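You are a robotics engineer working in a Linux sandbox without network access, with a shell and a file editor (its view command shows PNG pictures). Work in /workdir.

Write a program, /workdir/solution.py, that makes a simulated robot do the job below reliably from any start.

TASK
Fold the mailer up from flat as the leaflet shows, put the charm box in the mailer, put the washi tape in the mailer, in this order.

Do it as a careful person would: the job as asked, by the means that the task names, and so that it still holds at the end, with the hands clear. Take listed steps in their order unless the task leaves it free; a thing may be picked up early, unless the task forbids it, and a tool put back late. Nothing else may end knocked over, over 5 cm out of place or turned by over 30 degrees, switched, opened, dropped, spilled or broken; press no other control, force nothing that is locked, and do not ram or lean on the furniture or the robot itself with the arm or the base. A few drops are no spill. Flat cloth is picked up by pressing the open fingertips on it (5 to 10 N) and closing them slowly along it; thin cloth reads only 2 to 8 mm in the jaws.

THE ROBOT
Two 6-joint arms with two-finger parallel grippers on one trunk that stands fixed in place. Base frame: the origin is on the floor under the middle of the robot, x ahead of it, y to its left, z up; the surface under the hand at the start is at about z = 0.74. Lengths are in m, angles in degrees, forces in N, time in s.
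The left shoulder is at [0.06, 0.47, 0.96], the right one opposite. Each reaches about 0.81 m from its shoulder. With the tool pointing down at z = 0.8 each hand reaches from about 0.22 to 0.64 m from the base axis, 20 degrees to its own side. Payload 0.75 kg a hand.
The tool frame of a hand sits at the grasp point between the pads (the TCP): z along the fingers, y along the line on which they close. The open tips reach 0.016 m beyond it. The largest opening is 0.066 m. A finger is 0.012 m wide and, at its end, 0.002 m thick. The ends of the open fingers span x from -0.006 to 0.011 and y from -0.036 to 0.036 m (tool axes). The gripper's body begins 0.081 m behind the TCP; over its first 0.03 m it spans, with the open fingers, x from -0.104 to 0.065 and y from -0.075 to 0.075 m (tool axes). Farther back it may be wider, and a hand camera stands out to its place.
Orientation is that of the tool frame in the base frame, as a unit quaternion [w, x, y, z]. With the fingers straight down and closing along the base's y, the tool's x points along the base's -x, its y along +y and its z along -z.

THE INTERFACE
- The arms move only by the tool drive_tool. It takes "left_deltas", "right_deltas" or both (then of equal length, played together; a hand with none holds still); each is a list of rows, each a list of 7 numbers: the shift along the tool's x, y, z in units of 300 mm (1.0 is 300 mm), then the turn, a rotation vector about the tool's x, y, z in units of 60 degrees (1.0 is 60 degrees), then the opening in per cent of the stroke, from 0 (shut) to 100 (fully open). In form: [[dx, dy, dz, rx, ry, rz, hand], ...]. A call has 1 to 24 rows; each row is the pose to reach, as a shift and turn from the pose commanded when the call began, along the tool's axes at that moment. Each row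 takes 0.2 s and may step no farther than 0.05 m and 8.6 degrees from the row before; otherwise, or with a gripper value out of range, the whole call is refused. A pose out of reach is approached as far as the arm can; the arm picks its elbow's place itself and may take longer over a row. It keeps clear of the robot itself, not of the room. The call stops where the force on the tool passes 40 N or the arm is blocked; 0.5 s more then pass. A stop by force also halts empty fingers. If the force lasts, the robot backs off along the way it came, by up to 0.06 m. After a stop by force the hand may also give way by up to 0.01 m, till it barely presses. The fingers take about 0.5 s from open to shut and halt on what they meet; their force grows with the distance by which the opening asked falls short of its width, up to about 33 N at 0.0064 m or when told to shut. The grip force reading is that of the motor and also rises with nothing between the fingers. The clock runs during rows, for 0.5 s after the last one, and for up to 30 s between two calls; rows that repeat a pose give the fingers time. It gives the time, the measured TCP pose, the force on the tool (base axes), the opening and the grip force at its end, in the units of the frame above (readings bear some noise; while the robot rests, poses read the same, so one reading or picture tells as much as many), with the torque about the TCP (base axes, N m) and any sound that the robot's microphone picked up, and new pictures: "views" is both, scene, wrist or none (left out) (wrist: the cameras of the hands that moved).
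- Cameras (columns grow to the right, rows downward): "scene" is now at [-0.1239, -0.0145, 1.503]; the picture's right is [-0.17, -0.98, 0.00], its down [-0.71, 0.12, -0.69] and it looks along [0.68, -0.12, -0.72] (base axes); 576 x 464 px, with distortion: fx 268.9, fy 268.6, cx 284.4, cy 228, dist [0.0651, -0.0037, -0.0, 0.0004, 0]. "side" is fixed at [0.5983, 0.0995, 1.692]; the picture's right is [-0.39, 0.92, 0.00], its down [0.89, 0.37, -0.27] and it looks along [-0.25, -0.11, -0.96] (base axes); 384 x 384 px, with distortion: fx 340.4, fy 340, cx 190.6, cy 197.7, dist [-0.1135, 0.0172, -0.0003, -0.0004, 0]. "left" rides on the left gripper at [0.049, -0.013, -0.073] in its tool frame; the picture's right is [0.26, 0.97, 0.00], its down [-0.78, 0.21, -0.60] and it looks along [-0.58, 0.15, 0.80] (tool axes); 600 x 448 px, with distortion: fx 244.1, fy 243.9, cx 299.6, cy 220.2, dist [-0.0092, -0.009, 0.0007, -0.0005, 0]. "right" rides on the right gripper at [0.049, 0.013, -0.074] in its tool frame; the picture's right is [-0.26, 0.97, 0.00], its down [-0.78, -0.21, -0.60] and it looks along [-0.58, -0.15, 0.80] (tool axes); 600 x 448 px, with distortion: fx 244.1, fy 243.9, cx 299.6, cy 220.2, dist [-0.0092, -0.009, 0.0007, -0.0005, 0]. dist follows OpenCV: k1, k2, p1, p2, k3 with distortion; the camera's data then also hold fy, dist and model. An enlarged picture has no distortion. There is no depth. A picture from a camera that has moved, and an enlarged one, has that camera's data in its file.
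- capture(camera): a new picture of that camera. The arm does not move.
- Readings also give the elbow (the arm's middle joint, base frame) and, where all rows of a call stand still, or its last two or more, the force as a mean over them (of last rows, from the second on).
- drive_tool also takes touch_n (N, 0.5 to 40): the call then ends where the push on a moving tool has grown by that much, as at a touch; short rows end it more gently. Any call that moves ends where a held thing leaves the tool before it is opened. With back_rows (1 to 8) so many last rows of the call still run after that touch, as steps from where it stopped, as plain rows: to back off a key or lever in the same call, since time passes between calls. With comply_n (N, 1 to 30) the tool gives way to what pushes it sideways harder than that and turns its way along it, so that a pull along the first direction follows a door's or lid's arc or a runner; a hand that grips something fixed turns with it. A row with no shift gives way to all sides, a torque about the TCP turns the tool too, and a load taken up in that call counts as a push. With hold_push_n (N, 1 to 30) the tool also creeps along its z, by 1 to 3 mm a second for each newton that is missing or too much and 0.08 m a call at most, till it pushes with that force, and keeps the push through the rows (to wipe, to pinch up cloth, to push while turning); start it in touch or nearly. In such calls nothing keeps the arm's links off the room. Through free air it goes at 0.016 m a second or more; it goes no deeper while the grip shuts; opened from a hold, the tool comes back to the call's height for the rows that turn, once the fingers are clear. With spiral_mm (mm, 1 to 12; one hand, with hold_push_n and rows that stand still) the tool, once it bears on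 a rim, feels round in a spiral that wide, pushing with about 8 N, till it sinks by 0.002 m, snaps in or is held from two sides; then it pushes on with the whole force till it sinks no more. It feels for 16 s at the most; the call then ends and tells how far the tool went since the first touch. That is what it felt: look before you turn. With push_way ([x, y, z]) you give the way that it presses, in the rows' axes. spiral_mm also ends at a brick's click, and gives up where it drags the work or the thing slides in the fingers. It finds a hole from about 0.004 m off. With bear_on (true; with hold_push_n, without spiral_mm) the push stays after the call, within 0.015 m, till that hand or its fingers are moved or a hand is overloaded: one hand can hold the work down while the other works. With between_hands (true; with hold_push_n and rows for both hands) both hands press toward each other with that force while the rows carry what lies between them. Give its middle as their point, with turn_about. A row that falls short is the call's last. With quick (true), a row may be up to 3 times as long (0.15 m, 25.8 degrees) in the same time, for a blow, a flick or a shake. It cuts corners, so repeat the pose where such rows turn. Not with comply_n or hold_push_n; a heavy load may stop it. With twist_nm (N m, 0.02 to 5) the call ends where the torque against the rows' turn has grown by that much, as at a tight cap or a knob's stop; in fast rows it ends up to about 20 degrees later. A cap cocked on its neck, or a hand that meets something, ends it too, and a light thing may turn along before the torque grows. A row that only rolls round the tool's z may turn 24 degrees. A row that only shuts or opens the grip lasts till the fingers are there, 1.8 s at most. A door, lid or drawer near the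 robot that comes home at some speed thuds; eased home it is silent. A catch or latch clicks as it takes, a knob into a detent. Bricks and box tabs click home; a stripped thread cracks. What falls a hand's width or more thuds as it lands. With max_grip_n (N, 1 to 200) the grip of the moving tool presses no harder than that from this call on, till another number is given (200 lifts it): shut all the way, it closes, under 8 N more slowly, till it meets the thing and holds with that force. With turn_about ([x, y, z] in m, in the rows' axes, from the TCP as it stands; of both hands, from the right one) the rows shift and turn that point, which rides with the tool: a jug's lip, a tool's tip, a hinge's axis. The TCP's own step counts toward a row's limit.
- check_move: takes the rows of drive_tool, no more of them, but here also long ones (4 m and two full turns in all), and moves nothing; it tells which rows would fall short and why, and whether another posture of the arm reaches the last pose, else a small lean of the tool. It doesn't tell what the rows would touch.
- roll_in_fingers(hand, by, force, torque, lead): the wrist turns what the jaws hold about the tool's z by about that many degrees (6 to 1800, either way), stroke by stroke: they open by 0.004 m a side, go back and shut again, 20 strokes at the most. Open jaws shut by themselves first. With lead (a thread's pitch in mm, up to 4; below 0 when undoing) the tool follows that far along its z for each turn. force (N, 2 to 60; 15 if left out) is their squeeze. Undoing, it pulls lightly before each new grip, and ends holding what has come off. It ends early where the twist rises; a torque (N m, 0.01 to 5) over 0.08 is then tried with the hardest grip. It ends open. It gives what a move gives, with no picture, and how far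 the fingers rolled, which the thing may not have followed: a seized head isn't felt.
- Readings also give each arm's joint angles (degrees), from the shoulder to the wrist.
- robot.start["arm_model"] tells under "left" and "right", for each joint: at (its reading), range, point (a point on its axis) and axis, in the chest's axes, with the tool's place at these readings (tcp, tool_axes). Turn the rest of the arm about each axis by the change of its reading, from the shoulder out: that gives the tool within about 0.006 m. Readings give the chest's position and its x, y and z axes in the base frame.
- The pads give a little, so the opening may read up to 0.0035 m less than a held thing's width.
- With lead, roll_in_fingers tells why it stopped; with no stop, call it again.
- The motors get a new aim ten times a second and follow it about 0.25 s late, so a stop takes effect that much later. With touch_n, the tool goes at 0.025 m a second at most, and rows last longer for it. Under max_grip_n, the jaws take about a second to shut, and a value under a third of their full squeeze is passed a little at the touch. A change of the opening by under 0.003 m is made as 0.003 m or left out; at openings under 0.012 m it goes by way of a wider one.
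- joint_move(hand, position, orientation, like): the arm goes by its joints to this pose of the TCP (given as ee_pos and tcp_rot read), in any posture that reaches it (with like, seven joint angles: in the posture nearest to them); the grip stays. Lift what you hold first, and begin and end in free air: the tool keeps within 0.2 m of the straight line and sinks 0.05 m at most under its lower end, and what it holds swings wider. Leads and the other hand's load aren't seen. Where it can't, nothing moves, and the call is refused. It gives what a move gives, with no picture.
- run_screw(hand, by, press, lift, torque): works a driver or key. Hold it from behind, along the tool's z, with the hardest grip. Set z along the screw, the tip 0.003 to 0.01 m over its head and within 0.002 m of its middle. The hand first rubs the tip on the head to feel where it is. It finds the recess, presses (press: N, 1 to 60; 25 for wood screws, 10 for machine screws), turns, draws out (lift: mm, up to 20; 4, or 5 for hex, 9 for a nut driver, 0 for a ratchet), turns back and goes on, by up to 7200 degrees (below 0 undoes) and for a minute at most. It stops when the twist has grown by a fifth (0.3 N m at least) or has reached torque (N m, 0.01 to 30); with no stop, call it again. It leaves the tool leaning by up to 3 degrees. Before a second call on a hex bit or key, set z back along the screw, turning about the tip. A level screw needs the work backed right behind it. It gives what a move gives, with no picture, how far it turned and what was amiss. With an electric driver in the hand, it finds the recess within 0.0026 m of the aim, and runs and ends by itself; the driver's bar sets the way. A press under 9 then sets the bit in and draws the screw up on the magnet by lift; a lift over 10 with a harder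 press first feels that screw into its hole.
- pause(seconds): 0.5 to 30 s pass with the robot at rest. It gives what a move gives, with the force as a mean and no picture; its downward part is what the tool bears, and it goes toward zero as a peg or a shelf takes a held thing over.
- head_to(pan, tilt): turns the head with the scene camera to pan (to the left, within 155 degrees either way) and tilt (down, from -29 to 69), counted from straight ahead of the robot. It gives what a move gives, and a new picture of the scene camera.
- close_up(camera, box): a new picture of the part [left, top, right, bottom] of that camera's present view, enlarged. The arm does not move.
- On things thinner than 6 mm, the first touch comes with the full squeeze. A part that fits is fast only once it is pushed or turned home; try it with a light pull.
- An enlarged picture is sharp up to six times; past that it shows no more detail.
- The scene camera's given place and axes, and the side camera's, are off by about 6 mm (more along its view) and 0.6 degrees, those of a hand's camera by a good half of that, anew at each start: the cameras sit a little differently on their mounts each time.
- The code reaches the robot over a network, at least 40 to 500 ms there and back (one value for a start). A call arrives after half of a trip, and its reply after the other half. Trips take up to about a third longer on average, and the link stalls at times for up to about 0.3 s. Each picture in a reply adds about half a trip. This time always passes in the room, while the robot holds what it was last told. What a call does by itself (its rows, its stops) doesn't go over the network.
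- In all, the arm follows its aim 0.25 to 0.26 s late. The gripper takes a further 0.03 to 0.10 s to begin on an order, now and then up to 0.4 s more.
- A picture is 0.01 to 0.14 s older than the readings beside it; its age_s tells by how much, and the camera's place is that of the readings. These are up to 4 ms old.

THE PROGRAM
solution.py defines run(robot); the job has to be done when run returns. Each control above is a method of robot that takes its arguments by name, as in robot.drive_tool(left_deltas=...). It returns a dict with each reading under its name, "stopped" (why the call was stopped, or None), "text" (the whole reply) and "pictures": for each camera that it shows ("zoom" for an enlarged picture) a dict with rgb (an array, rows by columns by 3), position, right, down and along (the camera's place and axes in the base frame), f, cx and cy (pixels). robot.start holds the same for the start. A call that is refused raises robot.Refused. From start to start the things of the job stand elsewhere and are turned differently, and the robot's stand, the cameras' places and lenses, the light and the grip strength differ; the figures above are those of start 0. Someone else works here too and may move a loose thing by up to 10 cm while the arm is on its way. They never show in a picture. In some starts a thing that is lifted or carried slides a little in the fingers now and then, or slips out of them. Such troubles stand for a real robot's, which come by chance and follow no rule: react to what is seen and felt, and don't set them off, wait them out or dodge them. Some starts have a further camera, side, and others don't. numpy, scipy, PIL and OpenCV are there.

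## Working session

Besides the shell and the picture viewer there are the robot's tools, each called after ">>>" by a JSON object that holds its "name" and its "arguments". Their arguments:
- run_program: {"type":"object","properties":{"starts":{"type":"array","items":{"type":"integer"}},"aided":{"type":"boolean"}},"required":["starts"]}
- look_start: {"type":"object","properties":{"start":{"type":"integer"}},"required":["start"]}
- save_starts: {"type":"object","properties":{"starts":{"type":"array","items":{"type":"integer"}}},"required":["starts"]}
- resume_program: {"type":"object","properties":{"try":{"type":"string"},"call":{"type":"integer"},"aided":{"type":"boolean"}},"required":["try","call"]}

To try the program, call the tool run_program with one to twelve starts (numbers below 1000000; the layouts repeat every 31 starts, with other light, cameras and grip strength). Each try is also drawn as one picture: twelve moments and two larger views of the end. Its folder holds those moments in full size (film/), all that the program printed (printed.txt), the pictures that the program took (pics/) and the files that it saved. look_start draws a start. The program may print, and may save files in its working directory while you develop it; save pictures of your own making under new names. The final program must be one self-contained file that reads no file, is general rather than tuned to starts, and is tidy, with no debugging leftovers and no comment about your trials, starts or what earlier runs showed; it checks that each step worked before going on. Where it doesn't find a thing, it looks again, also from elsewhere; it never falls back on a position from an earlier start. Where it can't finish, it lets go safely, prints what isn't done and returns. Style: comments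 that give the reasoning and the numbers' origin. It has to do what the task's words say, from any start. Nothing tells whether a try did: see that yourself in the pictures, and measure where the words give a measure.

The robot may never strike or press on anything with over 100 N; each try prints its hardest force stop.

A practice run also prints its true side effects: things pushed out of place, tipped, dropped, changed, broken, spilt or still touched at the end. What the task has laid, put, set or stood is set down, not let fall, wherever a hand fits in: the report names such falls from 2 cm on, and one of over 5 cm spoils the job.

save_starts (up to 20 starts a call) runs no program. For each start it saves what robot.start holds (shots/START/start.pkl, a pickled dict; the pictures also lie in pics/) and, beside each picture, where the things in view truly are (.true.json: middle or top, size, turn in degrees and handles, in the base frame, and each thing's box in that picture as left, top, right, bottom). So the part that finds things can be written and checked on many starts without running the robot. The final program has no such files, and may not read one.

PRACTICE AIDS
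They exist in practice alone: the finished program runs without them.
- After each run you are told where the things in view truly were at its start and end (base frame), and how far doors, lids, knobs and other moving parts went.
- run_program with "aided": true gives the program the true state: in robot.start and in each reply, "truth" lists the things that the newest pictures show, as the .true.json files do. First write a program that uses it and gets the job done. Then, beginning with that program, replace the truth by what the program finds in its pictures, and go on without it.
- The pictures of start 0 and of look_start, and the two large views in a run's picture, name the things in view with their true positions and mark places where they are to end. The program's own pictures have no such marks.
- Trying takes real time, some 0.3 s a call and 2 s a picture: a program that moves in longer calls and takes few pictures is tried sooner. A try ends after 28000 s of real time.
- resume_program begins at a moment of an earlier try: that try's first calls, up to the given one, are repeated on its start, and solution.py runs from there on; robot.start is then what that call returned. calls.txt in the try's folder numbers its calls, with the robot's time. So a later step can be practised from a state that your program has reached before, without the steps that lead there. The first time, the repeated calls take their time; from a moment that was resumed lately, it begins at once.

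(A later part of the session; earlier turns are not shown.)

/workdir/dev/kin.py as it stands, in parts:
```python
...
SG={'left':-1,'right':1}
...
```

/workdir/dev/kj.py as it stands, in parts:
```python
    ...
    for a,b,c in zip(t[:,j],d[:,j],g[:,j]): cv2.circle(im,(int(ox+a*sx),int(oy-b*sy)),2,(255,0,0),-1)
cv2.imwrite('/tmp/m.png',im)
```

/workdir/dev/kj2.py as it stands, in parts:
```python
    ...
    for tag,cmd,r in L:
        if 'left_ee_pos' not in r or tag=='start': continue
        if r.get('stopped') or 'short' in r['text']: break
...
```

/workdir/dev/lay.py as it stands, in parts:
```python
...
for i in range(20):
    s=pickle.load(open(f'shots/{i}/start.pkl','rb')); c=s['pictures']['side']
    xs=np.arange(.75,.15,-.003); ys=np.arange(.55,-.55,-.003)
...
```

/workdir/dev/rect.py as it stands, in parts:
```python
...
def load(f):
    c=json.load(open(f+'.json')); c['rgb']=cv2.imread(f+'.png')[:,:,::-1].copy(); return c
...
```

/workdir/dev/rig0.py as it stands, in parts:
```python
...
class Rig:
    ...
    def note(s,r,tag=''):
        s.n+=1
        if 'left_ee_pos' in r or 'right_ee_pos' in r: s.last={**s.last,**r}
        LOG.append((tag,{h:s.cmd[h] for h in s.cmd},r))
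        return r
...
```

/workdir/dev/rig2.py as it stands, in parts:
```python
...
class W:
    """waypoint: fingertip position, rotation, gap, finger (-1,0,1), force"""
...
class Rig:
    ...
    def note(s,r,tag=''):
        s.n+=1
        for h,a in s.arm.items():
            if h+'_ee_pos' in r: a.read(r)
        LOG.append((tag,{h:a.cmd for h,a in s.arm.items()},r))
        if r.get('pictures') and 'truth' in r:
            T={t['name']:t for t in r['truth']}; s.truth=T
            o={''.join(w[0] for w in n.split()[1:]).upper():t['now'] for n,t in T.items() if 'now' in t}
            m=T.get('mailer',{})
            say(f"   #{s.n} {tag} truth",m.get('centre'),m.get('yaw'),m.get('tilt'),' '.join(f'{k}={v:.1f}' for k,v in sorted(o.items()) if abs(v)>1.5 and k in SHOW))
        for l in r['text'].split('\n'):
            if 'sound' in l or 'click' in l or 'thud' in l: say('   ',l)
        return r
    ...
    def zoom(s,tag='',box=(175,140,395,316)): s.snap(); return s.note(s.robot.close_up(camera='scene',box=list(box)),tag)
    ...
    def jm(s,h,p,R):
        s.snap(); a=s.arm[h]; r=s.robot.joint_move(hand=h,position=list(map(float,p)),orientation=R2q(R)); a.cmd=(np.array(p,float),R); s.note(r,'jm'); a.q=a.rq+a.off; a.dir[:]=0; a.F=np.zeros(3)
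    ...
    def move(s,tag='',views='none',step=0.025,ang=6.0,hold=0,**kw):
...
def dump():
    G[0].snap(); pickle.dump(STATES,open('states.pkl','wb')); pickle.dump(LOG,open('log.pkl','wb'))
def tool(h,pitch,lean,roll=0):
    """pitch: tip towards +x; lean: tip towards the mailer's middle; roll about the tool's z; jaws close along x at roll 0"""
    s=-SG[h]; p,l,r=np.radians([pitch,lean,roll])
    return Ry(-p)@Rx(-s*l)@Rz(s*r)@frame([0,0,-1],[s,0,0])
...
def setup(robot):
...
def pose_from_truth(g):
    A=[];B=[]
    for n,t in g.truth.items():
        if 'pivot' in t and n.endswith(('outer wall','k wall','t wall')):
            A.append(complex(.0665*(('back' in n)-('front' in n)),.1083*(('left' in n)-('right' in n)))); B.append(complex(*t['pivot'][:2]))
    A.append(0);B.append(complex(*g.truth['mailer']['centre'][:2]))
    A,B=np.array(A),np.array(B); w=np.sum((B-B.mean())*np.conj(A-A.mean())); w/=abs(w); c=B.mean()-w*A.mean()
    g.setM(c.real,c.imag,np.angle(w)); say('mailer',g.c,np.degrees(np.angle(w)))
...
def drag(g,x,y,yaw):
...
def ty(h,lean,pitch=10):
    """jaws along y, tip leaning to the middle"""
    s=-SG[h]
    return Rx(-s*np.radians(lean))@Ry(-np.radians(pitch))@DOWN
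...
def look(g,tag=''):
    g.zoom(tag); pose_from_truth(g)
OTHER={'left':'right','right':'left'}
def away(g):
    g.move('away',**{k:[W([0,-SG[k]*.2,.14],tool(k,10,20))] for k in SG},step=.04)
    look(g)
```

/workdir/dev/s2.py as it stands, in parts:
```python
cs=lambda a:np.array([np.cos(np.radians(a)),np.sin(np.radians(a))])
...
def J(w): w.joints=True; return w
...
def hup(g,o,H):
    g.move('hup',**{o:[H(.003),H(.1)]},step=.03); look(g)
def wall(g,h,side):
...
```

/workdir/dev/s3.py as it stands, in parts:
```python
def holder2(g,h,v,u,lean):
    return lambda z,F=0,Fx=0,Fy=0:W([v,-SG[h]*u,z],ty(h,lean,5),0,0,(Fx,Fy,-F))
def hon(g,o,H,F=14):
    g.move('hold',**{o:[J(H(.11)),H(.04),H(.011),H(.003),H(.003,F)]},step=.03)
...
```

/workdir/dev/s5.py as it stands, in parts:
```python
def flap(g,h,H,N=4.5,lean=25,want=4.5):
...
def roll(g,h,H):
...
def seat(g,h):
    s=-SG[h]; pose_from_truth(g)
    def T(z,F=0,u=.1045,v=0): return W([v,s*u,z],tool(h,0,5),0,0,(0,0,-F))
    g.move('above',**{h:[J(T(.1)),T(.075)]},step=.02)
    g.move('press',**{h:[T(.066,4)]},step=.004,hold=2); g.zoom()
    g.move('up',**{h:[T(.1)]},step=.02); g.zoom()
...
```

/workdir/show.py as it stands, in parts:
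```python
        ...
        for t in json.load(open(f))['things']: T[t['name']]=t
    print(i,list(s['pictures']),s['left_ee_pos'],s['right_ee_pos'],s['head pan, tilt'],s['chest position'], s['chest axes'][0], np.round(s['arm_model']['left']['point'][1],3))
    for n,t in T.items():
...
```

```bash
cd /workdir; cat runs/047_start2/log.txt | tail -40; ls runs/047_start2; cat runs/047_start2/calls.txt | tail -20
```

```text
#83 over l t=157.4 tip=[-29  38  30] err=[-6 -2 -4] rot=3.1 F=[-10.9, 4.2, 12.8] gap=45.6/4 q1=47 q4=50 
#83 over r t=157.4 tip=[ 17 -51   2] err=[ 2 -1 -1] rot=2.2 F=[0.6, 0.4, 17.1] gap=0.0/23 q1=47 q4=27 
   #84  truth [0.455, 0.005, 0.741] -94.0 0 FW=144.0 LFE=-20.9 RFE=-19.5
#85 over l t=159.5 tip=[-26  38  26] err=[-7 -2 -2] rot=3.8 F=[-10.6, 4.2, 17.7] gap=45.6/4 q1=49 q4=51 
#85 over r t=159.5 tip=[ 17 -51   2] err=[ 2 -1 -1] rot=2.2 F=[1.0, 0.9, 15.8] gap=0.0/23 q1=47 q4=27 
   #86  truth [0.455, 0.005, 0.741] -94.0 0 FW=152.0 LFE=-45.6 RFE=-45.6
#87 over l t=161.6 tip=[-23  38  19] err=[-5 -2 -5] rot=4.2 F=[-6.0, -1.7, 16.4] gap=45.2/2 q1=50 q4=51 
#87 over r t=161.6 tip=[ 17 -51   2] err=[ 2 -1 -1] rot=2.2 F=[1.4, 1.1, 16.0] gap=0.0/23 q1=47 q4=27 
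   #88  truth [0.455, 0.005, 0.741] -94.0 0 FW=160.2 LFE=-74.5 RFE=-74.5
#89 over l t=163.6 tip=[-23  38  18] err=[-7 -2 -1] rot=4.4 F=[-10.3, 3.1, 24.5] gap=45.6/3 q1=50 q4=51 
#89 over r t=163.6 tip=[ 17 -51   2] err=[ 2 -1 -1] rot=2.2 F=[2.0, 2.1, 15.3] gap=0.0/22 q1=47 q4=27 
   #90  truth [0.455, 0.005, 0.741] -94.0 0 FW=161.2 LFE=-78.0 RFE=-78.0
#91 over l t=165.5 tip=[-22  38  18] err=[-8 -2  2] rot=4.6 F=[-13.6, 6.5, 30.0] gap=46.0/4 q1=50 q4=51 
#91 over r t=165.5 tip=[ 17 -51   2] err=[ 2 -1 -1] rot=2.2 F=[1.2, 1.4, 14.7] gap=0.0/22 q1=47 q4=27 
   #92  truth [0.455, 0.005, 0.741] -95.0 0 FW=161.7 LFE=-78.9 RFE=-78.9
#93 off l t=169.6 tip=[-89  42 108] err=[2 2 0] rot=0.4 F=[-0.4, 0.5, -3.5] gap=44.5/0 q1=31 q4=51 
#93 off r t=169.6 tip=[ 17 -51   2] err=[ 2 -1 -1] rot=2.2 F=[0.3, 0.9, 15.4] gap=0.0/23 q1=47 q4=27 
   #94  truth [0.455, 0.005, 0.741] -95.0 0 FW=95.2 LFE=-43.1 RFE=-43.1
   #96  truth [0.455, 0.005, 0.741] -95.0 0 FW=95.2 LFE=-43.0 RFE=-43.0
calls.txt
film
film.png
log.pkl
log.txt
pics
printed.txt
solution.py
states.pkl
77 144.1 s close_up
78 149.2 s drive_tool
79 152.1 s drive_tool
80 152.5 s close_up
81 155.0 s drive_tool
82 155.5 s close_up
83 157.4 s drive_tool
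84 157.8 s close_up
85 159.5 s drive_tool
86 159.9 s close_up
87 161.6 s drive_tool
88 161.9 s close_up
89 163.6 s drive_tool
90 164.0 s close_up
91 165.5 s drive_tool
92 165.9 s close_up
93 169.6 s drive_tool
94 170.0 s close_up
95 191.1 s pause
96 191.4 s close_up
```

View /workdir/start0/pics/000_scene.png

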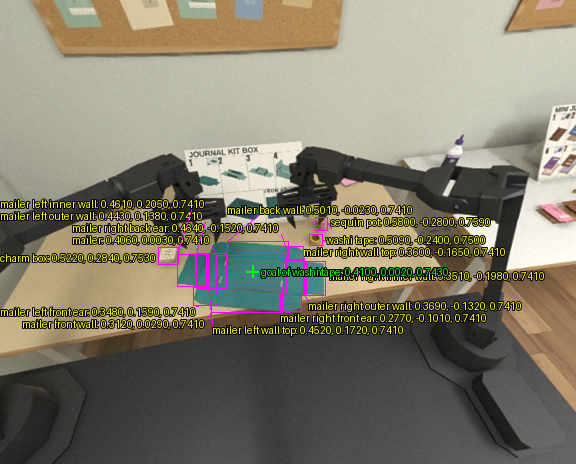

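```bash
cd /workdir; python3 - <<'P'
import pickle,numpy as np,cv2
ims=[]
for i in range(20):
    s=pickle.load(open(f'shots/{i}/start.pkl','rb')); c=s['pictures']['scene']
    im=cv2.resize(np.ascontiguousarray(c['rgb'][...,::-1]),(384,309),interpolation=cv2.INTER_AREA)
    cv2.putText(im,str(i),(3,15),0,.5,(0,255,255),1); ims.append(im)
    print(i,np.round(s['left_ee_pos'],2),np.round(s['right_ee_pos'],2),s['head pan, tilt'],list(s['pictures']),c['rgb'].shape,round(c['f']))
cv2.imwrite('/tmp/m.png',np.vstack([np.hstack(ims[k:k+5]) for k in range(0,20,5)]))
print(s.keys())
P
```

```text
0 [0.33 0.12 1.02] [ 0.38 -0.16  0.98] [-9.9, 46.3] ['scene', 'right', 'left', 'side'] (464, 576, 3) 269
1 [0.43 0.26 0.99] [ 0.34 -0.08  0.99] [10.6, 68.3] ['scene', 'right', 'left', 'side'] (464, 576, 3) 208
2 [0.33 0.71 0.99] [ 0.31 -0.17  1.07] [-3.4, 55.4] ['scene', 'right', 'left', 'side'] (464, 576, 3) 284
3 [0.33 0.12 1.02] [ 0.36 -0.21  0.97] [-5.3, 44.9] ['scene', 'right', 'left', 'side'] (464, 576, 3) 224
4 [0.27 0.12 1.07] [ 0.31 -0.16  1.04] [-2.7, 60.1] ['scene', 'right', 'left', 'side'] (464, 576, 3) 282
5 [0.39 0.22 1.01] [ 0.32 -0.15  1.06] [-10.9, 59.6] ['scene', 'right', 'left', 'side'] (464, 576, 3) 259
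6 [0.39 0.16 0.98] [ 0.32 -0.15  1.06] [-2.5, 62.8] ['scene', 'right', 'left', 'side'] (464, 576, 3) 249
7 [0.38 0.16 0.98] [ 0.33 -0.13  1.03] [6.3, 43.8] ['scene', 'right', 'left', 'side'] (464, 576, 3) 222
8 [0.31 0.16 1.05] [ 0.33 -0.13  1.01] [7.2, 51.3] ['scene', 'right', 'left', 'side'] (464, 576, 3) 252
9 [0.36 0.21 1.  ] [ 0.39 -0.14  0.97] [-6.3, 46.3] ['scene', 'right', 'left', 'side'] (464, 576, 3) 277
10 [0.34 0.09 1.04] [ 0.43 -0.24  0.98] [-9.6, 58.4] ['scene', 'right', 'left', 'side'] (464, 576, 3) 231
11 [0.26 0.12 1.07] [ 0.34 -0.09  1.01] [9.7, 59.7] ['scene', 'right', 'left', 'side'] (464, 576, 3) 221
12 [0.4  0.21 0.99] [ 0.32 -0.16  1.03] [-9.8, 59.7] ['scene', 'right', 'left', 'side'] (464, 576, 3) 216
13 [0.34 0.11 1.  ] [ 0.33 -0.12  1.  ] [-6.5, 58.9] ['scene', 'right', 'left', 'side'] (464, 576, 3) 225
14 [0.35 0.04 0.99] [ 0.44 -0.3   1.02] [-4.7, 46.7] ['scene', 'right', 'left', 'side'] (464, 576, 3) 286
15 [0.33 0.14 1.06] [ 0.33 -0.13  0.99] [3.4, 61.4] ['scene', 'right', 'left', 'side'] (464, 576, 3) 276
16 [0.32 0.14 1.04] [ 0.39 -0.14  0.97] [4.8, 41.3] ['scene', 'right', 'left', 'side'] (464, 576, 3) 258
17 [0.4  0.24 0.98] [ 0.34 -0.1   1.  ] [-2.5, 47.9] ['scene', 'right', 'left', 'side'] (464, 576, 3) 252
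18 [0.28 0.08 1.05] [ 0.41 -0.26  0.97] [5.0, 64.0] ['scene', 'right', 'left', 'side'] (464, 576, 3) 246
19 [0.38 0.18 0.98] [ 0.34 -0.11  1.04] [-10.9, 47.8] ['scene', 'right', 'left', 'side'] (464, 576, 3) 216
dict_keys(['stopped', 'text', 't', 'left_ee_pos', 'left_tcp_rot', 'left_force', 'left_torque', 'left_finger_gap', 'left_gripper_force', 'left_joint angles', 'left_elbow', 'right_ee_pos', 'right_tcp_rot', 'right_force', 'right_torque', 'right_finger_gap', 'right_gripper_force', 'right_joint angles', 'right_elbow', 'chest position', 'chest axes', 'head pan, tilt', 'pictures', 'arm_model'])
```

View /tmp/m.png

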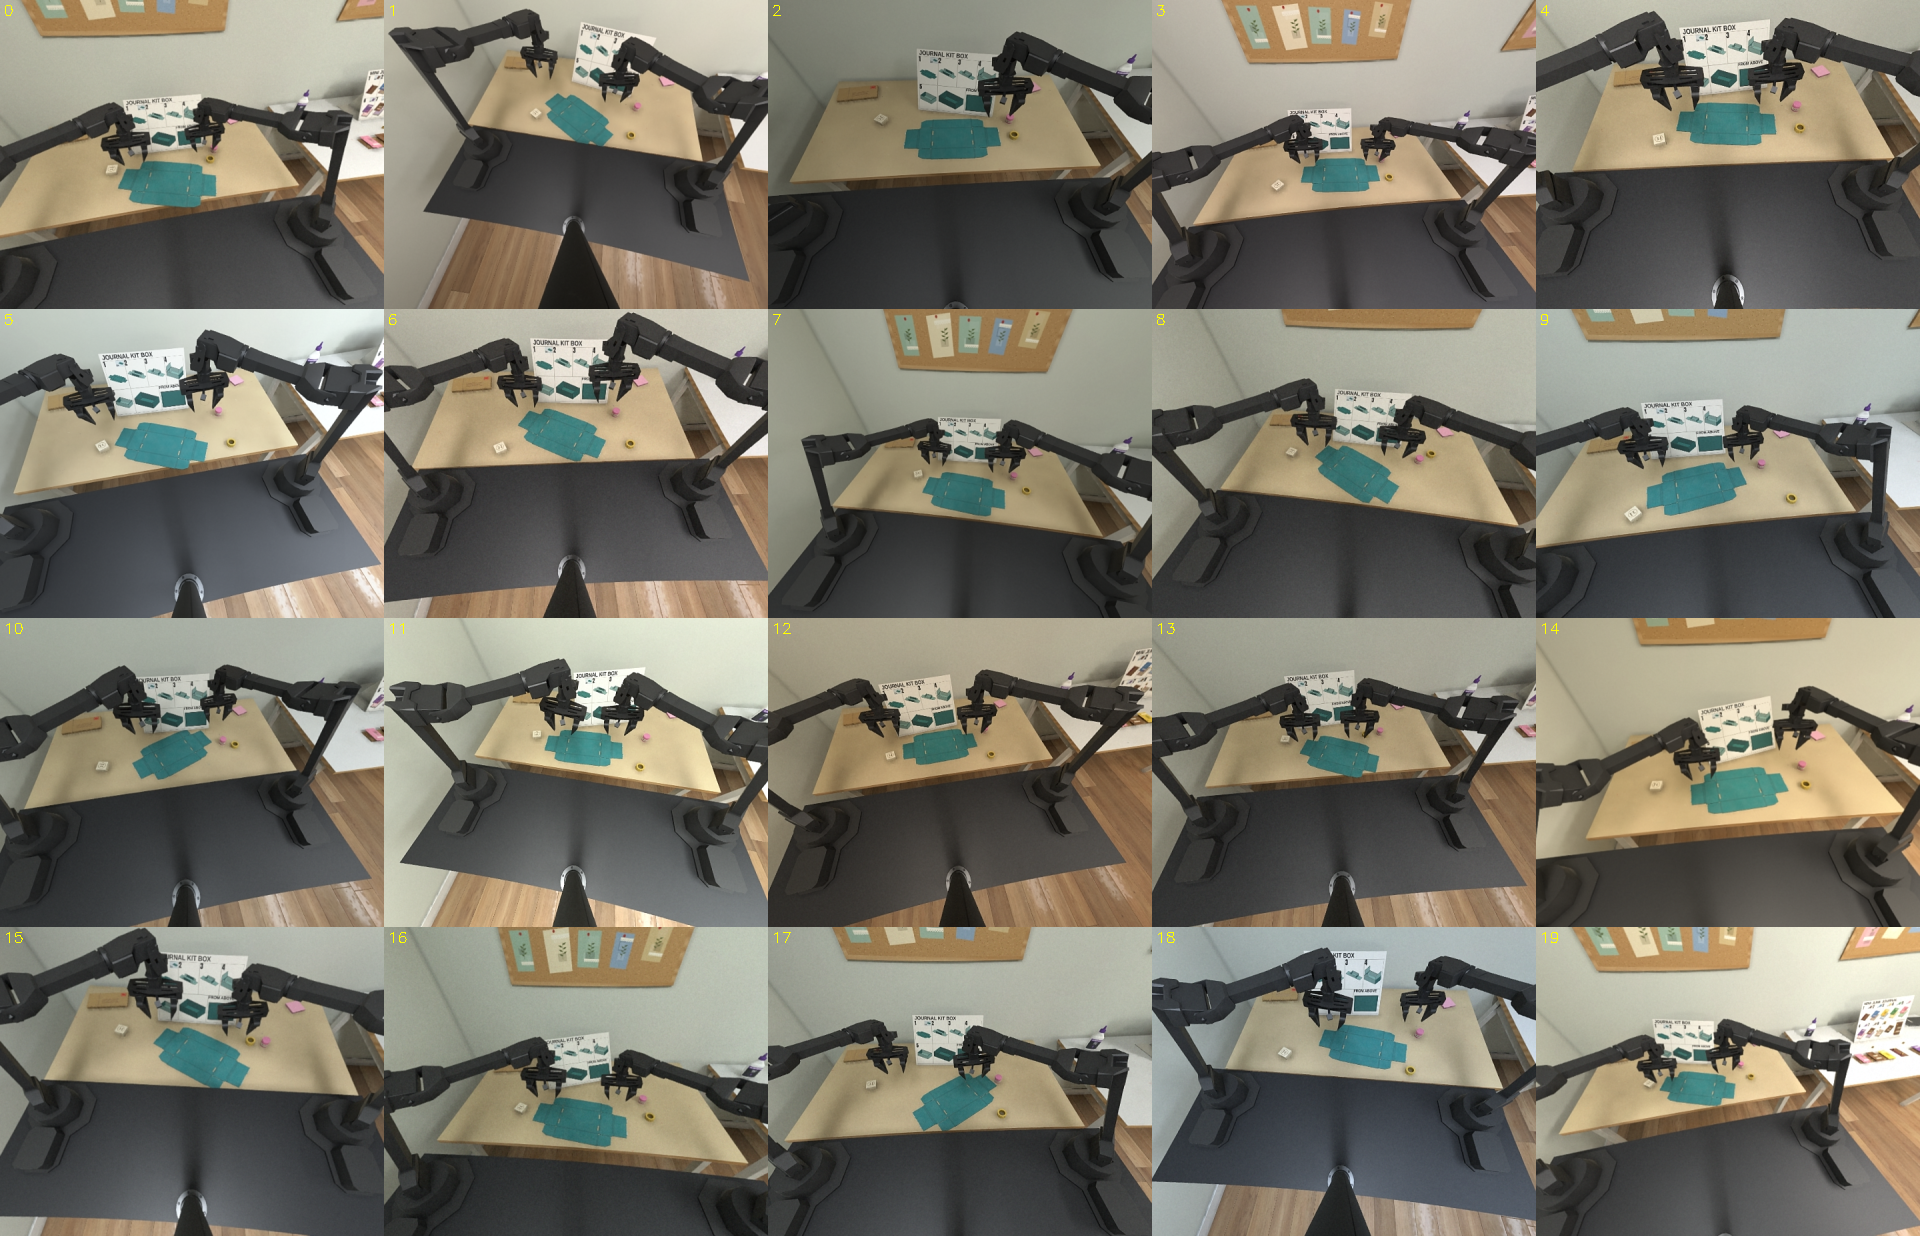

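```bash
cd /workdir/dev; cat > s6.py <<'P'
def over(g,h,side,H,rest,u=.04,lean=25,p0=12,gap=.045):
    s=-SG[h]; o=OTHER[h]; fing=side*s
    def P(v,z,T=0,a=0,pitch=0):
        return W([side*(.0665+v),s*u,z+.0015],tool(h,-side*pitch,lean),gap,fing,(-side*T*cs(a)[1],0,T*cs(a)[0]))
    def edge(a,drop,T):
        c=L*cs(a); return P(c[0]-drop*np.tan(np.radians(p0-4))+.0015,c[1]-drop,T,a,p0)
    def face(a,r,T,pitch=0,b=None):
        c=r*cs(a)+.0015*np.array([cs(a)[1],-cs(a)[0]]); return P(*c,T,b or a,pitch)
    g.move('pre',**{h:[J(P(L+.012,.1,pitch=p0)),P(L+.012,.008,pitch=p0)]},step=.03)
    g.move('raise',**{h:[edge(rest,L*cs(rest)[1]-.008,0),edge(40,.019,1.5),edge(55,.018,3),edge(70,.015,3.3),face(88,.05,3.5)],o:[H(.003,14,side*k) for k in (0,1,2,2,2)]},step=.012); g.zoom()
    for A in (((102,4,.05),(112,5.5,.05),(122,6,.05),(135,6,.052)),((145,9,.054),(152,12,.054)),((156,14,.054),)):
        g.move('over',**{h:[face(a,r,T,b=a+(8 if a<140 else 12)) for a,T,r in A],o:[H(.003,14,side*.5*T*cs(a+8)[1]) for a,T,r in A]},step=.012,hold=2); g.zoom()
    g.move('off',**{h:[face(150,.054,4),face(130,.05,2.5),face(105,.05,1),face(85,.05,0),face(70,.05,0),face(78,.11,0)],o:[H(.003,14,side*1)]+[H(.003,12)]*5},step=.02); g.zoom()
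def tuck(g,h,side,lean=30,z0=.014):
    s=-SG[h]; R=tool(h,0,lean)
    def P(v,u,z,gap,f,F=(0,0,0),cgap=None): return W([side*v,s*u,z],R,gap,f*side*s,F,cgap)
    def E(e,gap,f,d=.038,T=1.5):
        c,n=cs(e); u=.1048+d*c+.0015*n+.0048*np.clip(e/15,-1,1); v=.0665-d*n+.0015*c
        return P(v,u,z0,gap,f,(-side*T*c,-s*T*n,0))
    g.move('pre',**{h:[J(P(.122,.128,.1,STROKE,1)),P(.122,.128,z0,STROKE,1)]},step=.03)
    g.move('swing',**{h:[E(-50,STROKE,1,T=0),E(-30,STROKE,1),E(0,.055,1),E(25,.045,1),E(50,.045,1),E(75,.045,1),E(95,.045,1),E(115,.045,1)]},step=.015); g.zoom()
    g.move('back',**{h:[E(90,.045,1,T=0),E(55,.045,1,T=0),P(.04,.155,.085,STROKE,1),P(.028,.155,.085,STROKE,-1),P(.028,.155,z0,STROKE,-1)]},step=.025); g.zoom()
    g.move('fold',**{h:[E(70,STROKE,-1,.042,0),E(95,STROKE,-1,.042),E(120,.055,-1,.042),E(140,.04,-1,.042),E(155,.028,-1,.042)]},step=.015); g.zoom()
    g.move('pinch',**{h:[P(.0635,.07,z0,.008,0,cgap=0)]},step=.015,hold=2); g.zoom()
    g.move('open',**{h:[P(.0635,.07,z0,.008,0,cgap=.03),E(140,.04,-1,.042,0),E(115,STROKE,-1,.042,0),E(85,STROKE,-1,.042,0),P(.025,.125,.1,STROKE,-1)]},step=.02); g.zoom()
SHOW=('BW','FW','RIW','ROW','RWT','RBE','RFE','LIW','LOW','LWT','LBE','LFE')
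P
cat > e34.py <<'P'
def run(robot):
    g=setup(robot)
    g.note(robot.head_to(pan=0,tilt=55))
    for h in SG: g.jm(h,[0.40,-0.26*SG[h],.90],tool(h,10,20))
    look(g)
    drag(g,.39,0.02,np.radians(7))
    away(g)
    try:
        wall(g,'left',1)
        away(g); drag(g,.465,0,np.radians(-8)); away(g)
        wall(g,'left',-1)
        for h in ('left','right'):
            o=OTHER[h]; H=holder2(g,o,0,.06,10)
            g.move('park',**{h:[J(W([0,-SG[h]*.2,.13],tool(h,0,30)))]},step=.04)
            hon(g,o,H)
            tuck(g,h,1); tuck(g,h,-1)
            hup(g,o,H)
        for h in ('left','right'):
            o=OTHER[h]; H=holder2(g,o,0,.045,14); pose_from_truth(g)
            g.move('park',**{h:[J(W([0,-SG[h]*.24,.13],ty(h,25,0)))]},step=.04)
            hon(g,o,H)
            flap(g,h,H); roll(g,h,H); seat(g,h)
    finally: dump()
P
./mk.sh kin.py rig2.py s2.py s3.py s4.py s5.py s6.py e34.py
```

```text
(no output)
```

>>> {"name": "run_program", "arguments": {"starts": [2], "aided": true}}

```text
start 2: the program ran to its end; ended at 391 s after 216 calls; force stops 0; side effects: none; picture: runs/048_start2/film.png
truly, at the start (base frame, m): mailer middle [0.482, -0.019, 0.741], turned -91.0 degrees; charm box middle [0.616, 0.357, 0.753], turned 58.0 degrees; mailer inside top [0.486, -0.019, 0.743], turned -91.0 degrees; washi tape middle [0.471, -0.331, 0.75], turned 118.0 degrees; mailer right front ear middle [0.382, -0.151, 0.741], turned to 0.0 degrees (shut 90.0, open 0.0); mailer right outer wall middle [0.479, -0.159, 0.741], turned to 0.0 degrees (shut 90.0, open 0.0); mailer right wall top middle [0.478, -0.193, 0.741], turned to 0.0 degrees (shut 90.0, open 0.0); mailer front wall middle [0.384, -0.016, 0.741], turned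 to 0.0 degrees (shut 90.0, open 0.0); mailer right inner wall middle [0.477, -0.228, 0.741], turned to 0.0 degrees (shut 90.0, open 0.0); mailer right back ear middle [0.576, -0.156, 0.741], turned to 0.0 degrees (shut 90.0, open 0.0); sequin pot middle [0.58, -0.33, 0.759], turned -90.0 degrees; mailer left front ear middle [0.389, 0.119, 0.741], turned to 0.0 degrees (shut 90.0, open 0.0); mailer back wall middle [0.581, -0.021, 0.741], turned to 0.0 degrees (shut 90.0, open 0.0)
truly, at the end (base frame, m): mailer middle [0.454, 0.005, 0.741], turned -94.0 degrees; charm box middle [0.616, 0.357, 0.753], turned 58.0 degrees; mailer inside top [0.458, 0.005, 0.743], turned -94.0 degrees; washi tape middle [0.471, -0.331, 0.75], turned 118.0 degrees; mailer right inner wall middle [0.445, -0.118, 0.813], turned to 41.7 degrees (shut 90.0, open 0.0); mailer right wall top middle [0.443, -0.144, 0.792], turned to 55.6 degrees (shut 90.0, open 0.0); mailer right front ear middle [0.408, -0.098, 0.773], turned to 88.4 degrees (shut 90.0, open 0.0); mailer right outer wall middle [0.444, -0.124, 0.765], turned to 48.3 degrees (shut 90.0, open 0.0); mailer left inner wall middle [0.463, 0.13, 0.812], turned to 44.0 degrees (shut 90.0, open 0.0); mailer left wall top middle [0.465, 0.156, 0.79], turned to 54.1 degrees (shut 90.0, open 0.0); mailer left outer wall middle [0.464, 0.135, 0.764], turned to 45.9 degrees (shut 90.0, open 0.0); mailer right back ear middle [0.54, -0.137, 0.742], turned to 0.3 degrees (shut 90.0, open 0.0); mailer left front ear middle [0.424, 0.113, 0.773], turned to 88.5 degrees (shut 90.0, open 0.0); mailer front wall middle [0.386, 0.01, 0.773], turned to 87.6 degrees (shut 90.0, open 0.0); mailer back wall middle [0.552, -0.002, 0.742], turned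 to 0.0 degrees (shut 90.0, open 0.0); mailer left back ear middle [0.561, 0.132, 0.742], turned to 1.2 degrees (shut 90.0, open 0.0)
truly, parts that move: mailer right front ear turns from 90 (shut) to 0 (open) degrees: 0 at the start, -74.5 to 172 on the way, 88.4 at the end; mailer right outer wall turns from 90 (shut) to 0 (open) degrees: 0 at the start, 0 to 90.5 on the way, 48.3 at the end; mailer right wall top turns from 90 (shut) to 0 (open) degrees: 0 at the start, 0 to 99.9 on the way, 55.6 at the end; mailer front wall turns from 90 (shut) to 0 (open) degrees: 0 at the start, 0 to 160.2 on the way, 87.6 at the end; mailer right inner wall turns from 90 (shut) to 0 (open) degrees: 0 at the start, 0 to 75.3 on the way, 41.7 at the end; mailer right back ear turns from 90 (shut) to 0 (open) degrees: 0 at the start, 0 to 0.7 on the way, 0.3 at the end; mailer left front ear turns from 90 (shut) to 0 (open) degrees: 0 at the start, -74.5 to 172 on the way, 88.5 at the end; mailer back wall turns from 90 (shut) to 0 (open) degrees: 0 at the start, -0.1 to 1.3 on the way, 0 at the end
```

```bash
cd /workdir; head -40 runs/048_start2/log.txt; grep -n "push\|lift" runs/048_start2/log.txt | head -30
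```

```text
   #1 start truth [0.482, -0.019, 0.741] -91.0 0 
   #1  truth [0.482, -0.019, 0.741] -91.0 0 
   #4  truth [0.482, -0.019, 0.741] -91.0 0 
mailer [ 0.4824 -0.0186  0.74  ] -1.334673757856629
#5 above l t=9.8 tip=[  2 151  30] err=[2 1 0] rot=0.2 F=[-5.9, 3.2, 0.4] gap=0.0/23 q1=39 q4=38 
#5 above r t=9.8 tip=[   1 -150   29] err=[ 1  0 -1] rot=0.1 F=[-4.0, -3.6, 2.5] gap=0.0/22 q1=35 q4=29 
#6 down l t=11.5 tip=[  3 149   6] err=[ 3 -1  2] rot=0.5 F=[-1.4, 1.2, 2.5] gap=0.0/23 q1=42 q4=34 
#6 down r t=11.5 tip=[   3 -149    6] err=[3 1 2] rot=0.7 F=[-3.0, -1.7, 2.5] gap=0.0/22 q1=38 q4=26 
#7 press l t=12.6 tip=[  3 149   5] err=[ 3 -1  1] rot=0.6 F=[-0.3, 0.3, 5.8] gap=0.0/23 q1=43 q4=34 
#7 press r t=12.6 tip=[   3 -149    5] err=[3 1 1] rot=0.9 F=[-0.3, 0.6, 4.3] gap=0.0/23 q1=38 q4=26 
#8 drag l t=16.1 tip=[  1 152   5] err=[1 2 1] rot=0.7 F=[5.0, -1.4, 0.0] gap=0.0/22 q1=27 q4=15 
#8 drag r t=16.1 tip=[   4 -156    5] err=[ 4 -6  1] rot=0.5 F=[5.4, 1.4, -0.3] gap=0.0/23 q1=34 q4=23 
#9 rel l t=17.2 tip=[  0 151   5] err=[0 1 1] rot=0.7 F=[2.0, -1.0, -1.8] gap=0.0/23 q1=27 q4=15 
#9 rel r t=17.2 tip=[   0 -150    5] err=[0 0 1] rot=0.3 F=[3.8, 3.2, -3.1] gap=0.0/23 q1=34 q4=22 
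#10 up l t=18.6 tip=[ -2 153  39] err=[-2  3 -1] rot=0.5 F=[0.4, -0.3, -3.9] gap=0.0/23 q1=22 q4=21 
#10 up r t=18.6 tip=[  -3 -151   38] err=[-3 -1 -2] rot=0.6 F=[0.6, -0.7, -2.8] gap=0.0/22 q1=30 q4=27 
   #11  truth [0.41, 0.011, 0.742] -85.0 0 
mailer [0.41   0.0108 0.74  ] 4.76364169072617
#12 away l t=20.7 tip=[ -3 202 140] err=[-3  2  0] rot=0.3 F=[-0.4, -0.5, -3.4] gap=0.0/22 q1=7 q4=39 
#12 away r t=20.7 tip=[  -1 -200  143] err=[-1  0  3] rot=0.3 F=[0.3, 0.1, -2.2] gap=0.0/22 q1=14 q4=42 
   #13  truth [0.41, 0.011, 0.742] -85.0 0 
mailer [0.4101 0.0109 0.74  ] 4.8168128880557
#14 above l t=25.6 tip=[ 91 173  99] err=[-2 -1 -1] rot=0.3 F=[-7.2, 1.2, 0.1] gap=33.8/0 q1=31 q4=54 
#14 above r t=25.6 tip=[ 94 -51 102] err=[ 1 -1  2] rot=0.2 F=[-7.7, -5.9, 0.6] gap=0.0/23 q1=46 q4=49 
#15 down l t=28.6 tip=[ 92 174  -1] err=[-1  0 -1] rot=0.3 F=[1.2, -0.6, 2.9] gap=33.8/0 q1=42 q4=43 
#15 down r t=28.6 tip=[ 95 -49   2] err=[ 2  1 -1] rot=2.7 F=[3.3, 3.4, 16.6] gap=0.0/23 q1=56 q4=40 
#16 push l t=30.3 tip=[ 93 164   0] err=[ 0 -1  0] rot=1.7 F=[-4.4, 10.5, 3.2] gap=35.3/4 q1=43 q4=43 
#16 push r t=30.3 tip=[ 95 -50   2] err=[ 2  0 -1] rot=2.6 F=[3.6, -0.9, 15.4] gap=0.0/22 q1=56 q4=40 
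#17 lift l t=34.4 tip=[ 93 147  42] err=[ 0 -1  0] rot=0.5 F=[0.2, 0.2, -4.4] gap=33.8/0 q1=39 q4=48 
#17 lift r t=34.4 tip=[ 95 -51   2] err=[ 2 -1 -1] rot=2.5 F=[-1.0, -0.7, 16.6] gap=0.0/23 q1=56 q4=41 
   #18  truth [0.411, 0.01, 0.742] -86.0 0 
#19 rel l t=37.6 tip=[ 95 165 121] err=[2 1 1] rot=0.3 F=[-0.1, 0.8, -3.5] gap=33.8/0 q1=30 q4=57 
#19 rel r t=37.6 tip=[ 94 -47  97] err=[ 1  3 -3] rot=0.5 F=[-0.8, -0.6, -3.0] gap=0.0/23 q1=47 q4=50 
   #20  truth [0.411, 0.011, 0.742] -86.0 0 
mailer [0.4112 0.011  0.74  ] 4.253808681444255
#21 pre l t=40.2 tip=[100 180 121] err=[0 0 1] rot=0.3 F=[-5.2, 0.7, 0.9] gap=33.8/0 q1=35 q4=68 
#21 pre r t=40.2 tip=[-13 -50 100] err=[2 0 0] rot=0.3 F=[5.8, 5.9, -2.5] gap=0.0/22 q1=30 q4=34 
#22 under l t=43.3 tip=[102 143   8] err=[2 0 1] rot=0.6 F=[-7.1, 2.7, 1.5] gap=33.8/0 q1=50 q4=59 
#22 under r t=43.3 tip=[-14 -50   2] err=[ 1  0 -1] rot=1.5 F=[-3.4, -5.5, 17.9] gap=0.0/23 q1=42 q4=25 
#23 pinch l t=44.8 tip=[101 125  21] err=[ 1  0 -1] rot=0.3 F=[-6.5, 2.3, 1.8] gap=0.0/22 q1=50 q4=59 
27:#16 push l t=30.3 tip=[ 93 164   0] err=[ 0 -1  0] rot=1.7 F=[-4.4, 10.5, 3.2] gap=35.3/4 q1=43 q4=43 
28:#16 push r t=30.3 tip=[ 95 -50   2] err=[ 2  0 -1] rot=2.6 F=[3.6, -0.9, 15.4] gap=0.0/22 q1=56 q4=40 
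29:#17 lift l t=34.4 tip=[ 93 147  42] err=[ 0 -1  0] rot=0.5 F=[0.2, 0.2, -4.4] gap=33.8/0 q1=39 q4=48 
30:#17 lift r t=34.4 tip=[ 95 -51   2] err=[ 2 -1 -1] rot=2.5 F=[-1.0, -0.7, 16.6] gap=0.0/23 q1=56 q4=41 
98:#61 push l t=113.1 tip=[-92 169  -1] err=[ 1  4 -1] rot=1.5 F=[-5.8, 16.2, 9.6] gap=35.7/5 q1=31 q4=34 
99:#61 push r t=113.1 tip=[-94 -49   2] err=[-1  1 -1] rot=1.5 F=[-3.0, -7.7, 19.8] gap=0.0/22 q1=37 q4=14 
100:#62 lift l t=117.2 tip=[-91 152  42] err=[2 4 1] rot=0.6 F=[-2.5, 4.6, -0.4] gap=34.6/1 q1=26 q4=38 
101:#62 lift r t=117.2 tip=[-94 -49   2] err=[-1  1 -1] rot=1.4 F=[-3.8, -5.6, 20.4] gap=0.0/23 q1=37 q4=15 
201:#150 push l t=283.9 tip=[  2 238  -1] err=[ 2  2 -1] rot=1.6 F=[-3.9, 7.4, 4.1] gap=35.0/2 q1=38 q4=46 
202:#150 push r t=283.9 tip=[  0 -45   2] err=[ 0  0 -1] rot=0.2 F=[-0.6, -3.6, 18.6] gap=0.0/23 q1=50 q4=44 
204:#151 push l t=284.9 tip=[  3 238   0] err=[3 2 0] rot=2.2 F=[-4.8, 11.6, 4.6] gap=35.3/4 q1=38 q4=46 
205:#151 push r t=284.9 tip=[  0 -45   2] err=[ 0  0 -1] rot=0.1 F=[1.6, -3.3, 17.3] gap=0.0/23 q1=50 q4=44 
208:#153 lift l t=288.2 tip=[ -1 217  32] err=[ -1 -15   3] rot=2.5 F=[1.1, 2.5, -4.7] gap=34.2/0 q1=35 q4=49 
209:#153 lift r t=288.2 tip=[  0 -46   2] err=[ 0 -1 -1] rot=0.3 F=[1.9, -2.8, 19.2] gap=0.0/23 q1=50 q4=44 
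211:#155 lift l t=292.5 tip=[  0 177  93] err=[ 0 -3  1] rot=0.4 F=[-3.0, 2.9, -2.1] gap=34.2/0 q1=30 q4=56 
212:#155 lift r t=292.5 tip=[  0 -46   2] err=[ 0 -1 -1] rot=0.2 F=[0.7, -0.7, 17.9] gap=0.0/23 q1=50 q4=44 
244:#185 push l t=342.6 tip=[ 0 47  2] err=[ 0  2 -1] rot=0.3 F=[-2.2, 5.7, 21.5] gap=0.0/23 q1=51 q4=50 
245:#185 push r t=342.6 tip=[   3 -237    0] err=[ 3 -1  0] rot=1.3 F=[-7.3, -8.7, 7.9] gap=34.6/1 q1=34 q4=34 
247:#186 push l t=343.7 tip=[ 0 47  2] err=[ 0  2 -1] rot=0.3 F=[-0.9, 4.6, 22.1] gap=0.0/23 q1=51 q4=50 
248:#186 push r t=343.7 tip=[   3 -236    0] err=[3 0 0] rot=1.4 F=[-5.0, -10.7, 6.5] gap=35.3/3 q1=34 q4=34 
250:#187 push l t=344.8 tip=[ 0 47  2] err=[ 0  2 -1] rot=0.4 F=[-5.0, 9.0, 21.9] gap=0.0/23 q1=51 q4=50 
251:#187 push r t=344.8 tip=[   3 -236    0] err=[3 0 0] rot=1.8 F=[-6.7, -14.3, 8.2] gap=35.3/5 q1=34 q4=34 
254:#189 lift l t=348.1 tip=[ 0 47  2] err=[ 0  2 -1] rot=0.5 F=[0.9, 3.4, 22.5] gap=0.0/22 q1=51 q4=50 
255:#189 lift r t=348.1 tip=[  -1 -218   32] err=[-1 14  3] rot=2.7 F=[0.1, -1.9, -5.2] gap=34.2/0 q1=30 q4=36 
257:#191 lift l t=352.4 tip=[ 0 47  2] err=[ 0  2 -1] rot=0.2 F=[0.2, 1.3, 20.7] gap=0.0/23 q1=51 q4=50 
258:#191 lift r t=352.4 tip=[  -1 -177   92] err=[-1  2  0] rot=0.6 F=[-3.5, -2.3, -1.0] gap=34.2/0 q1=26 q4=44 
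```

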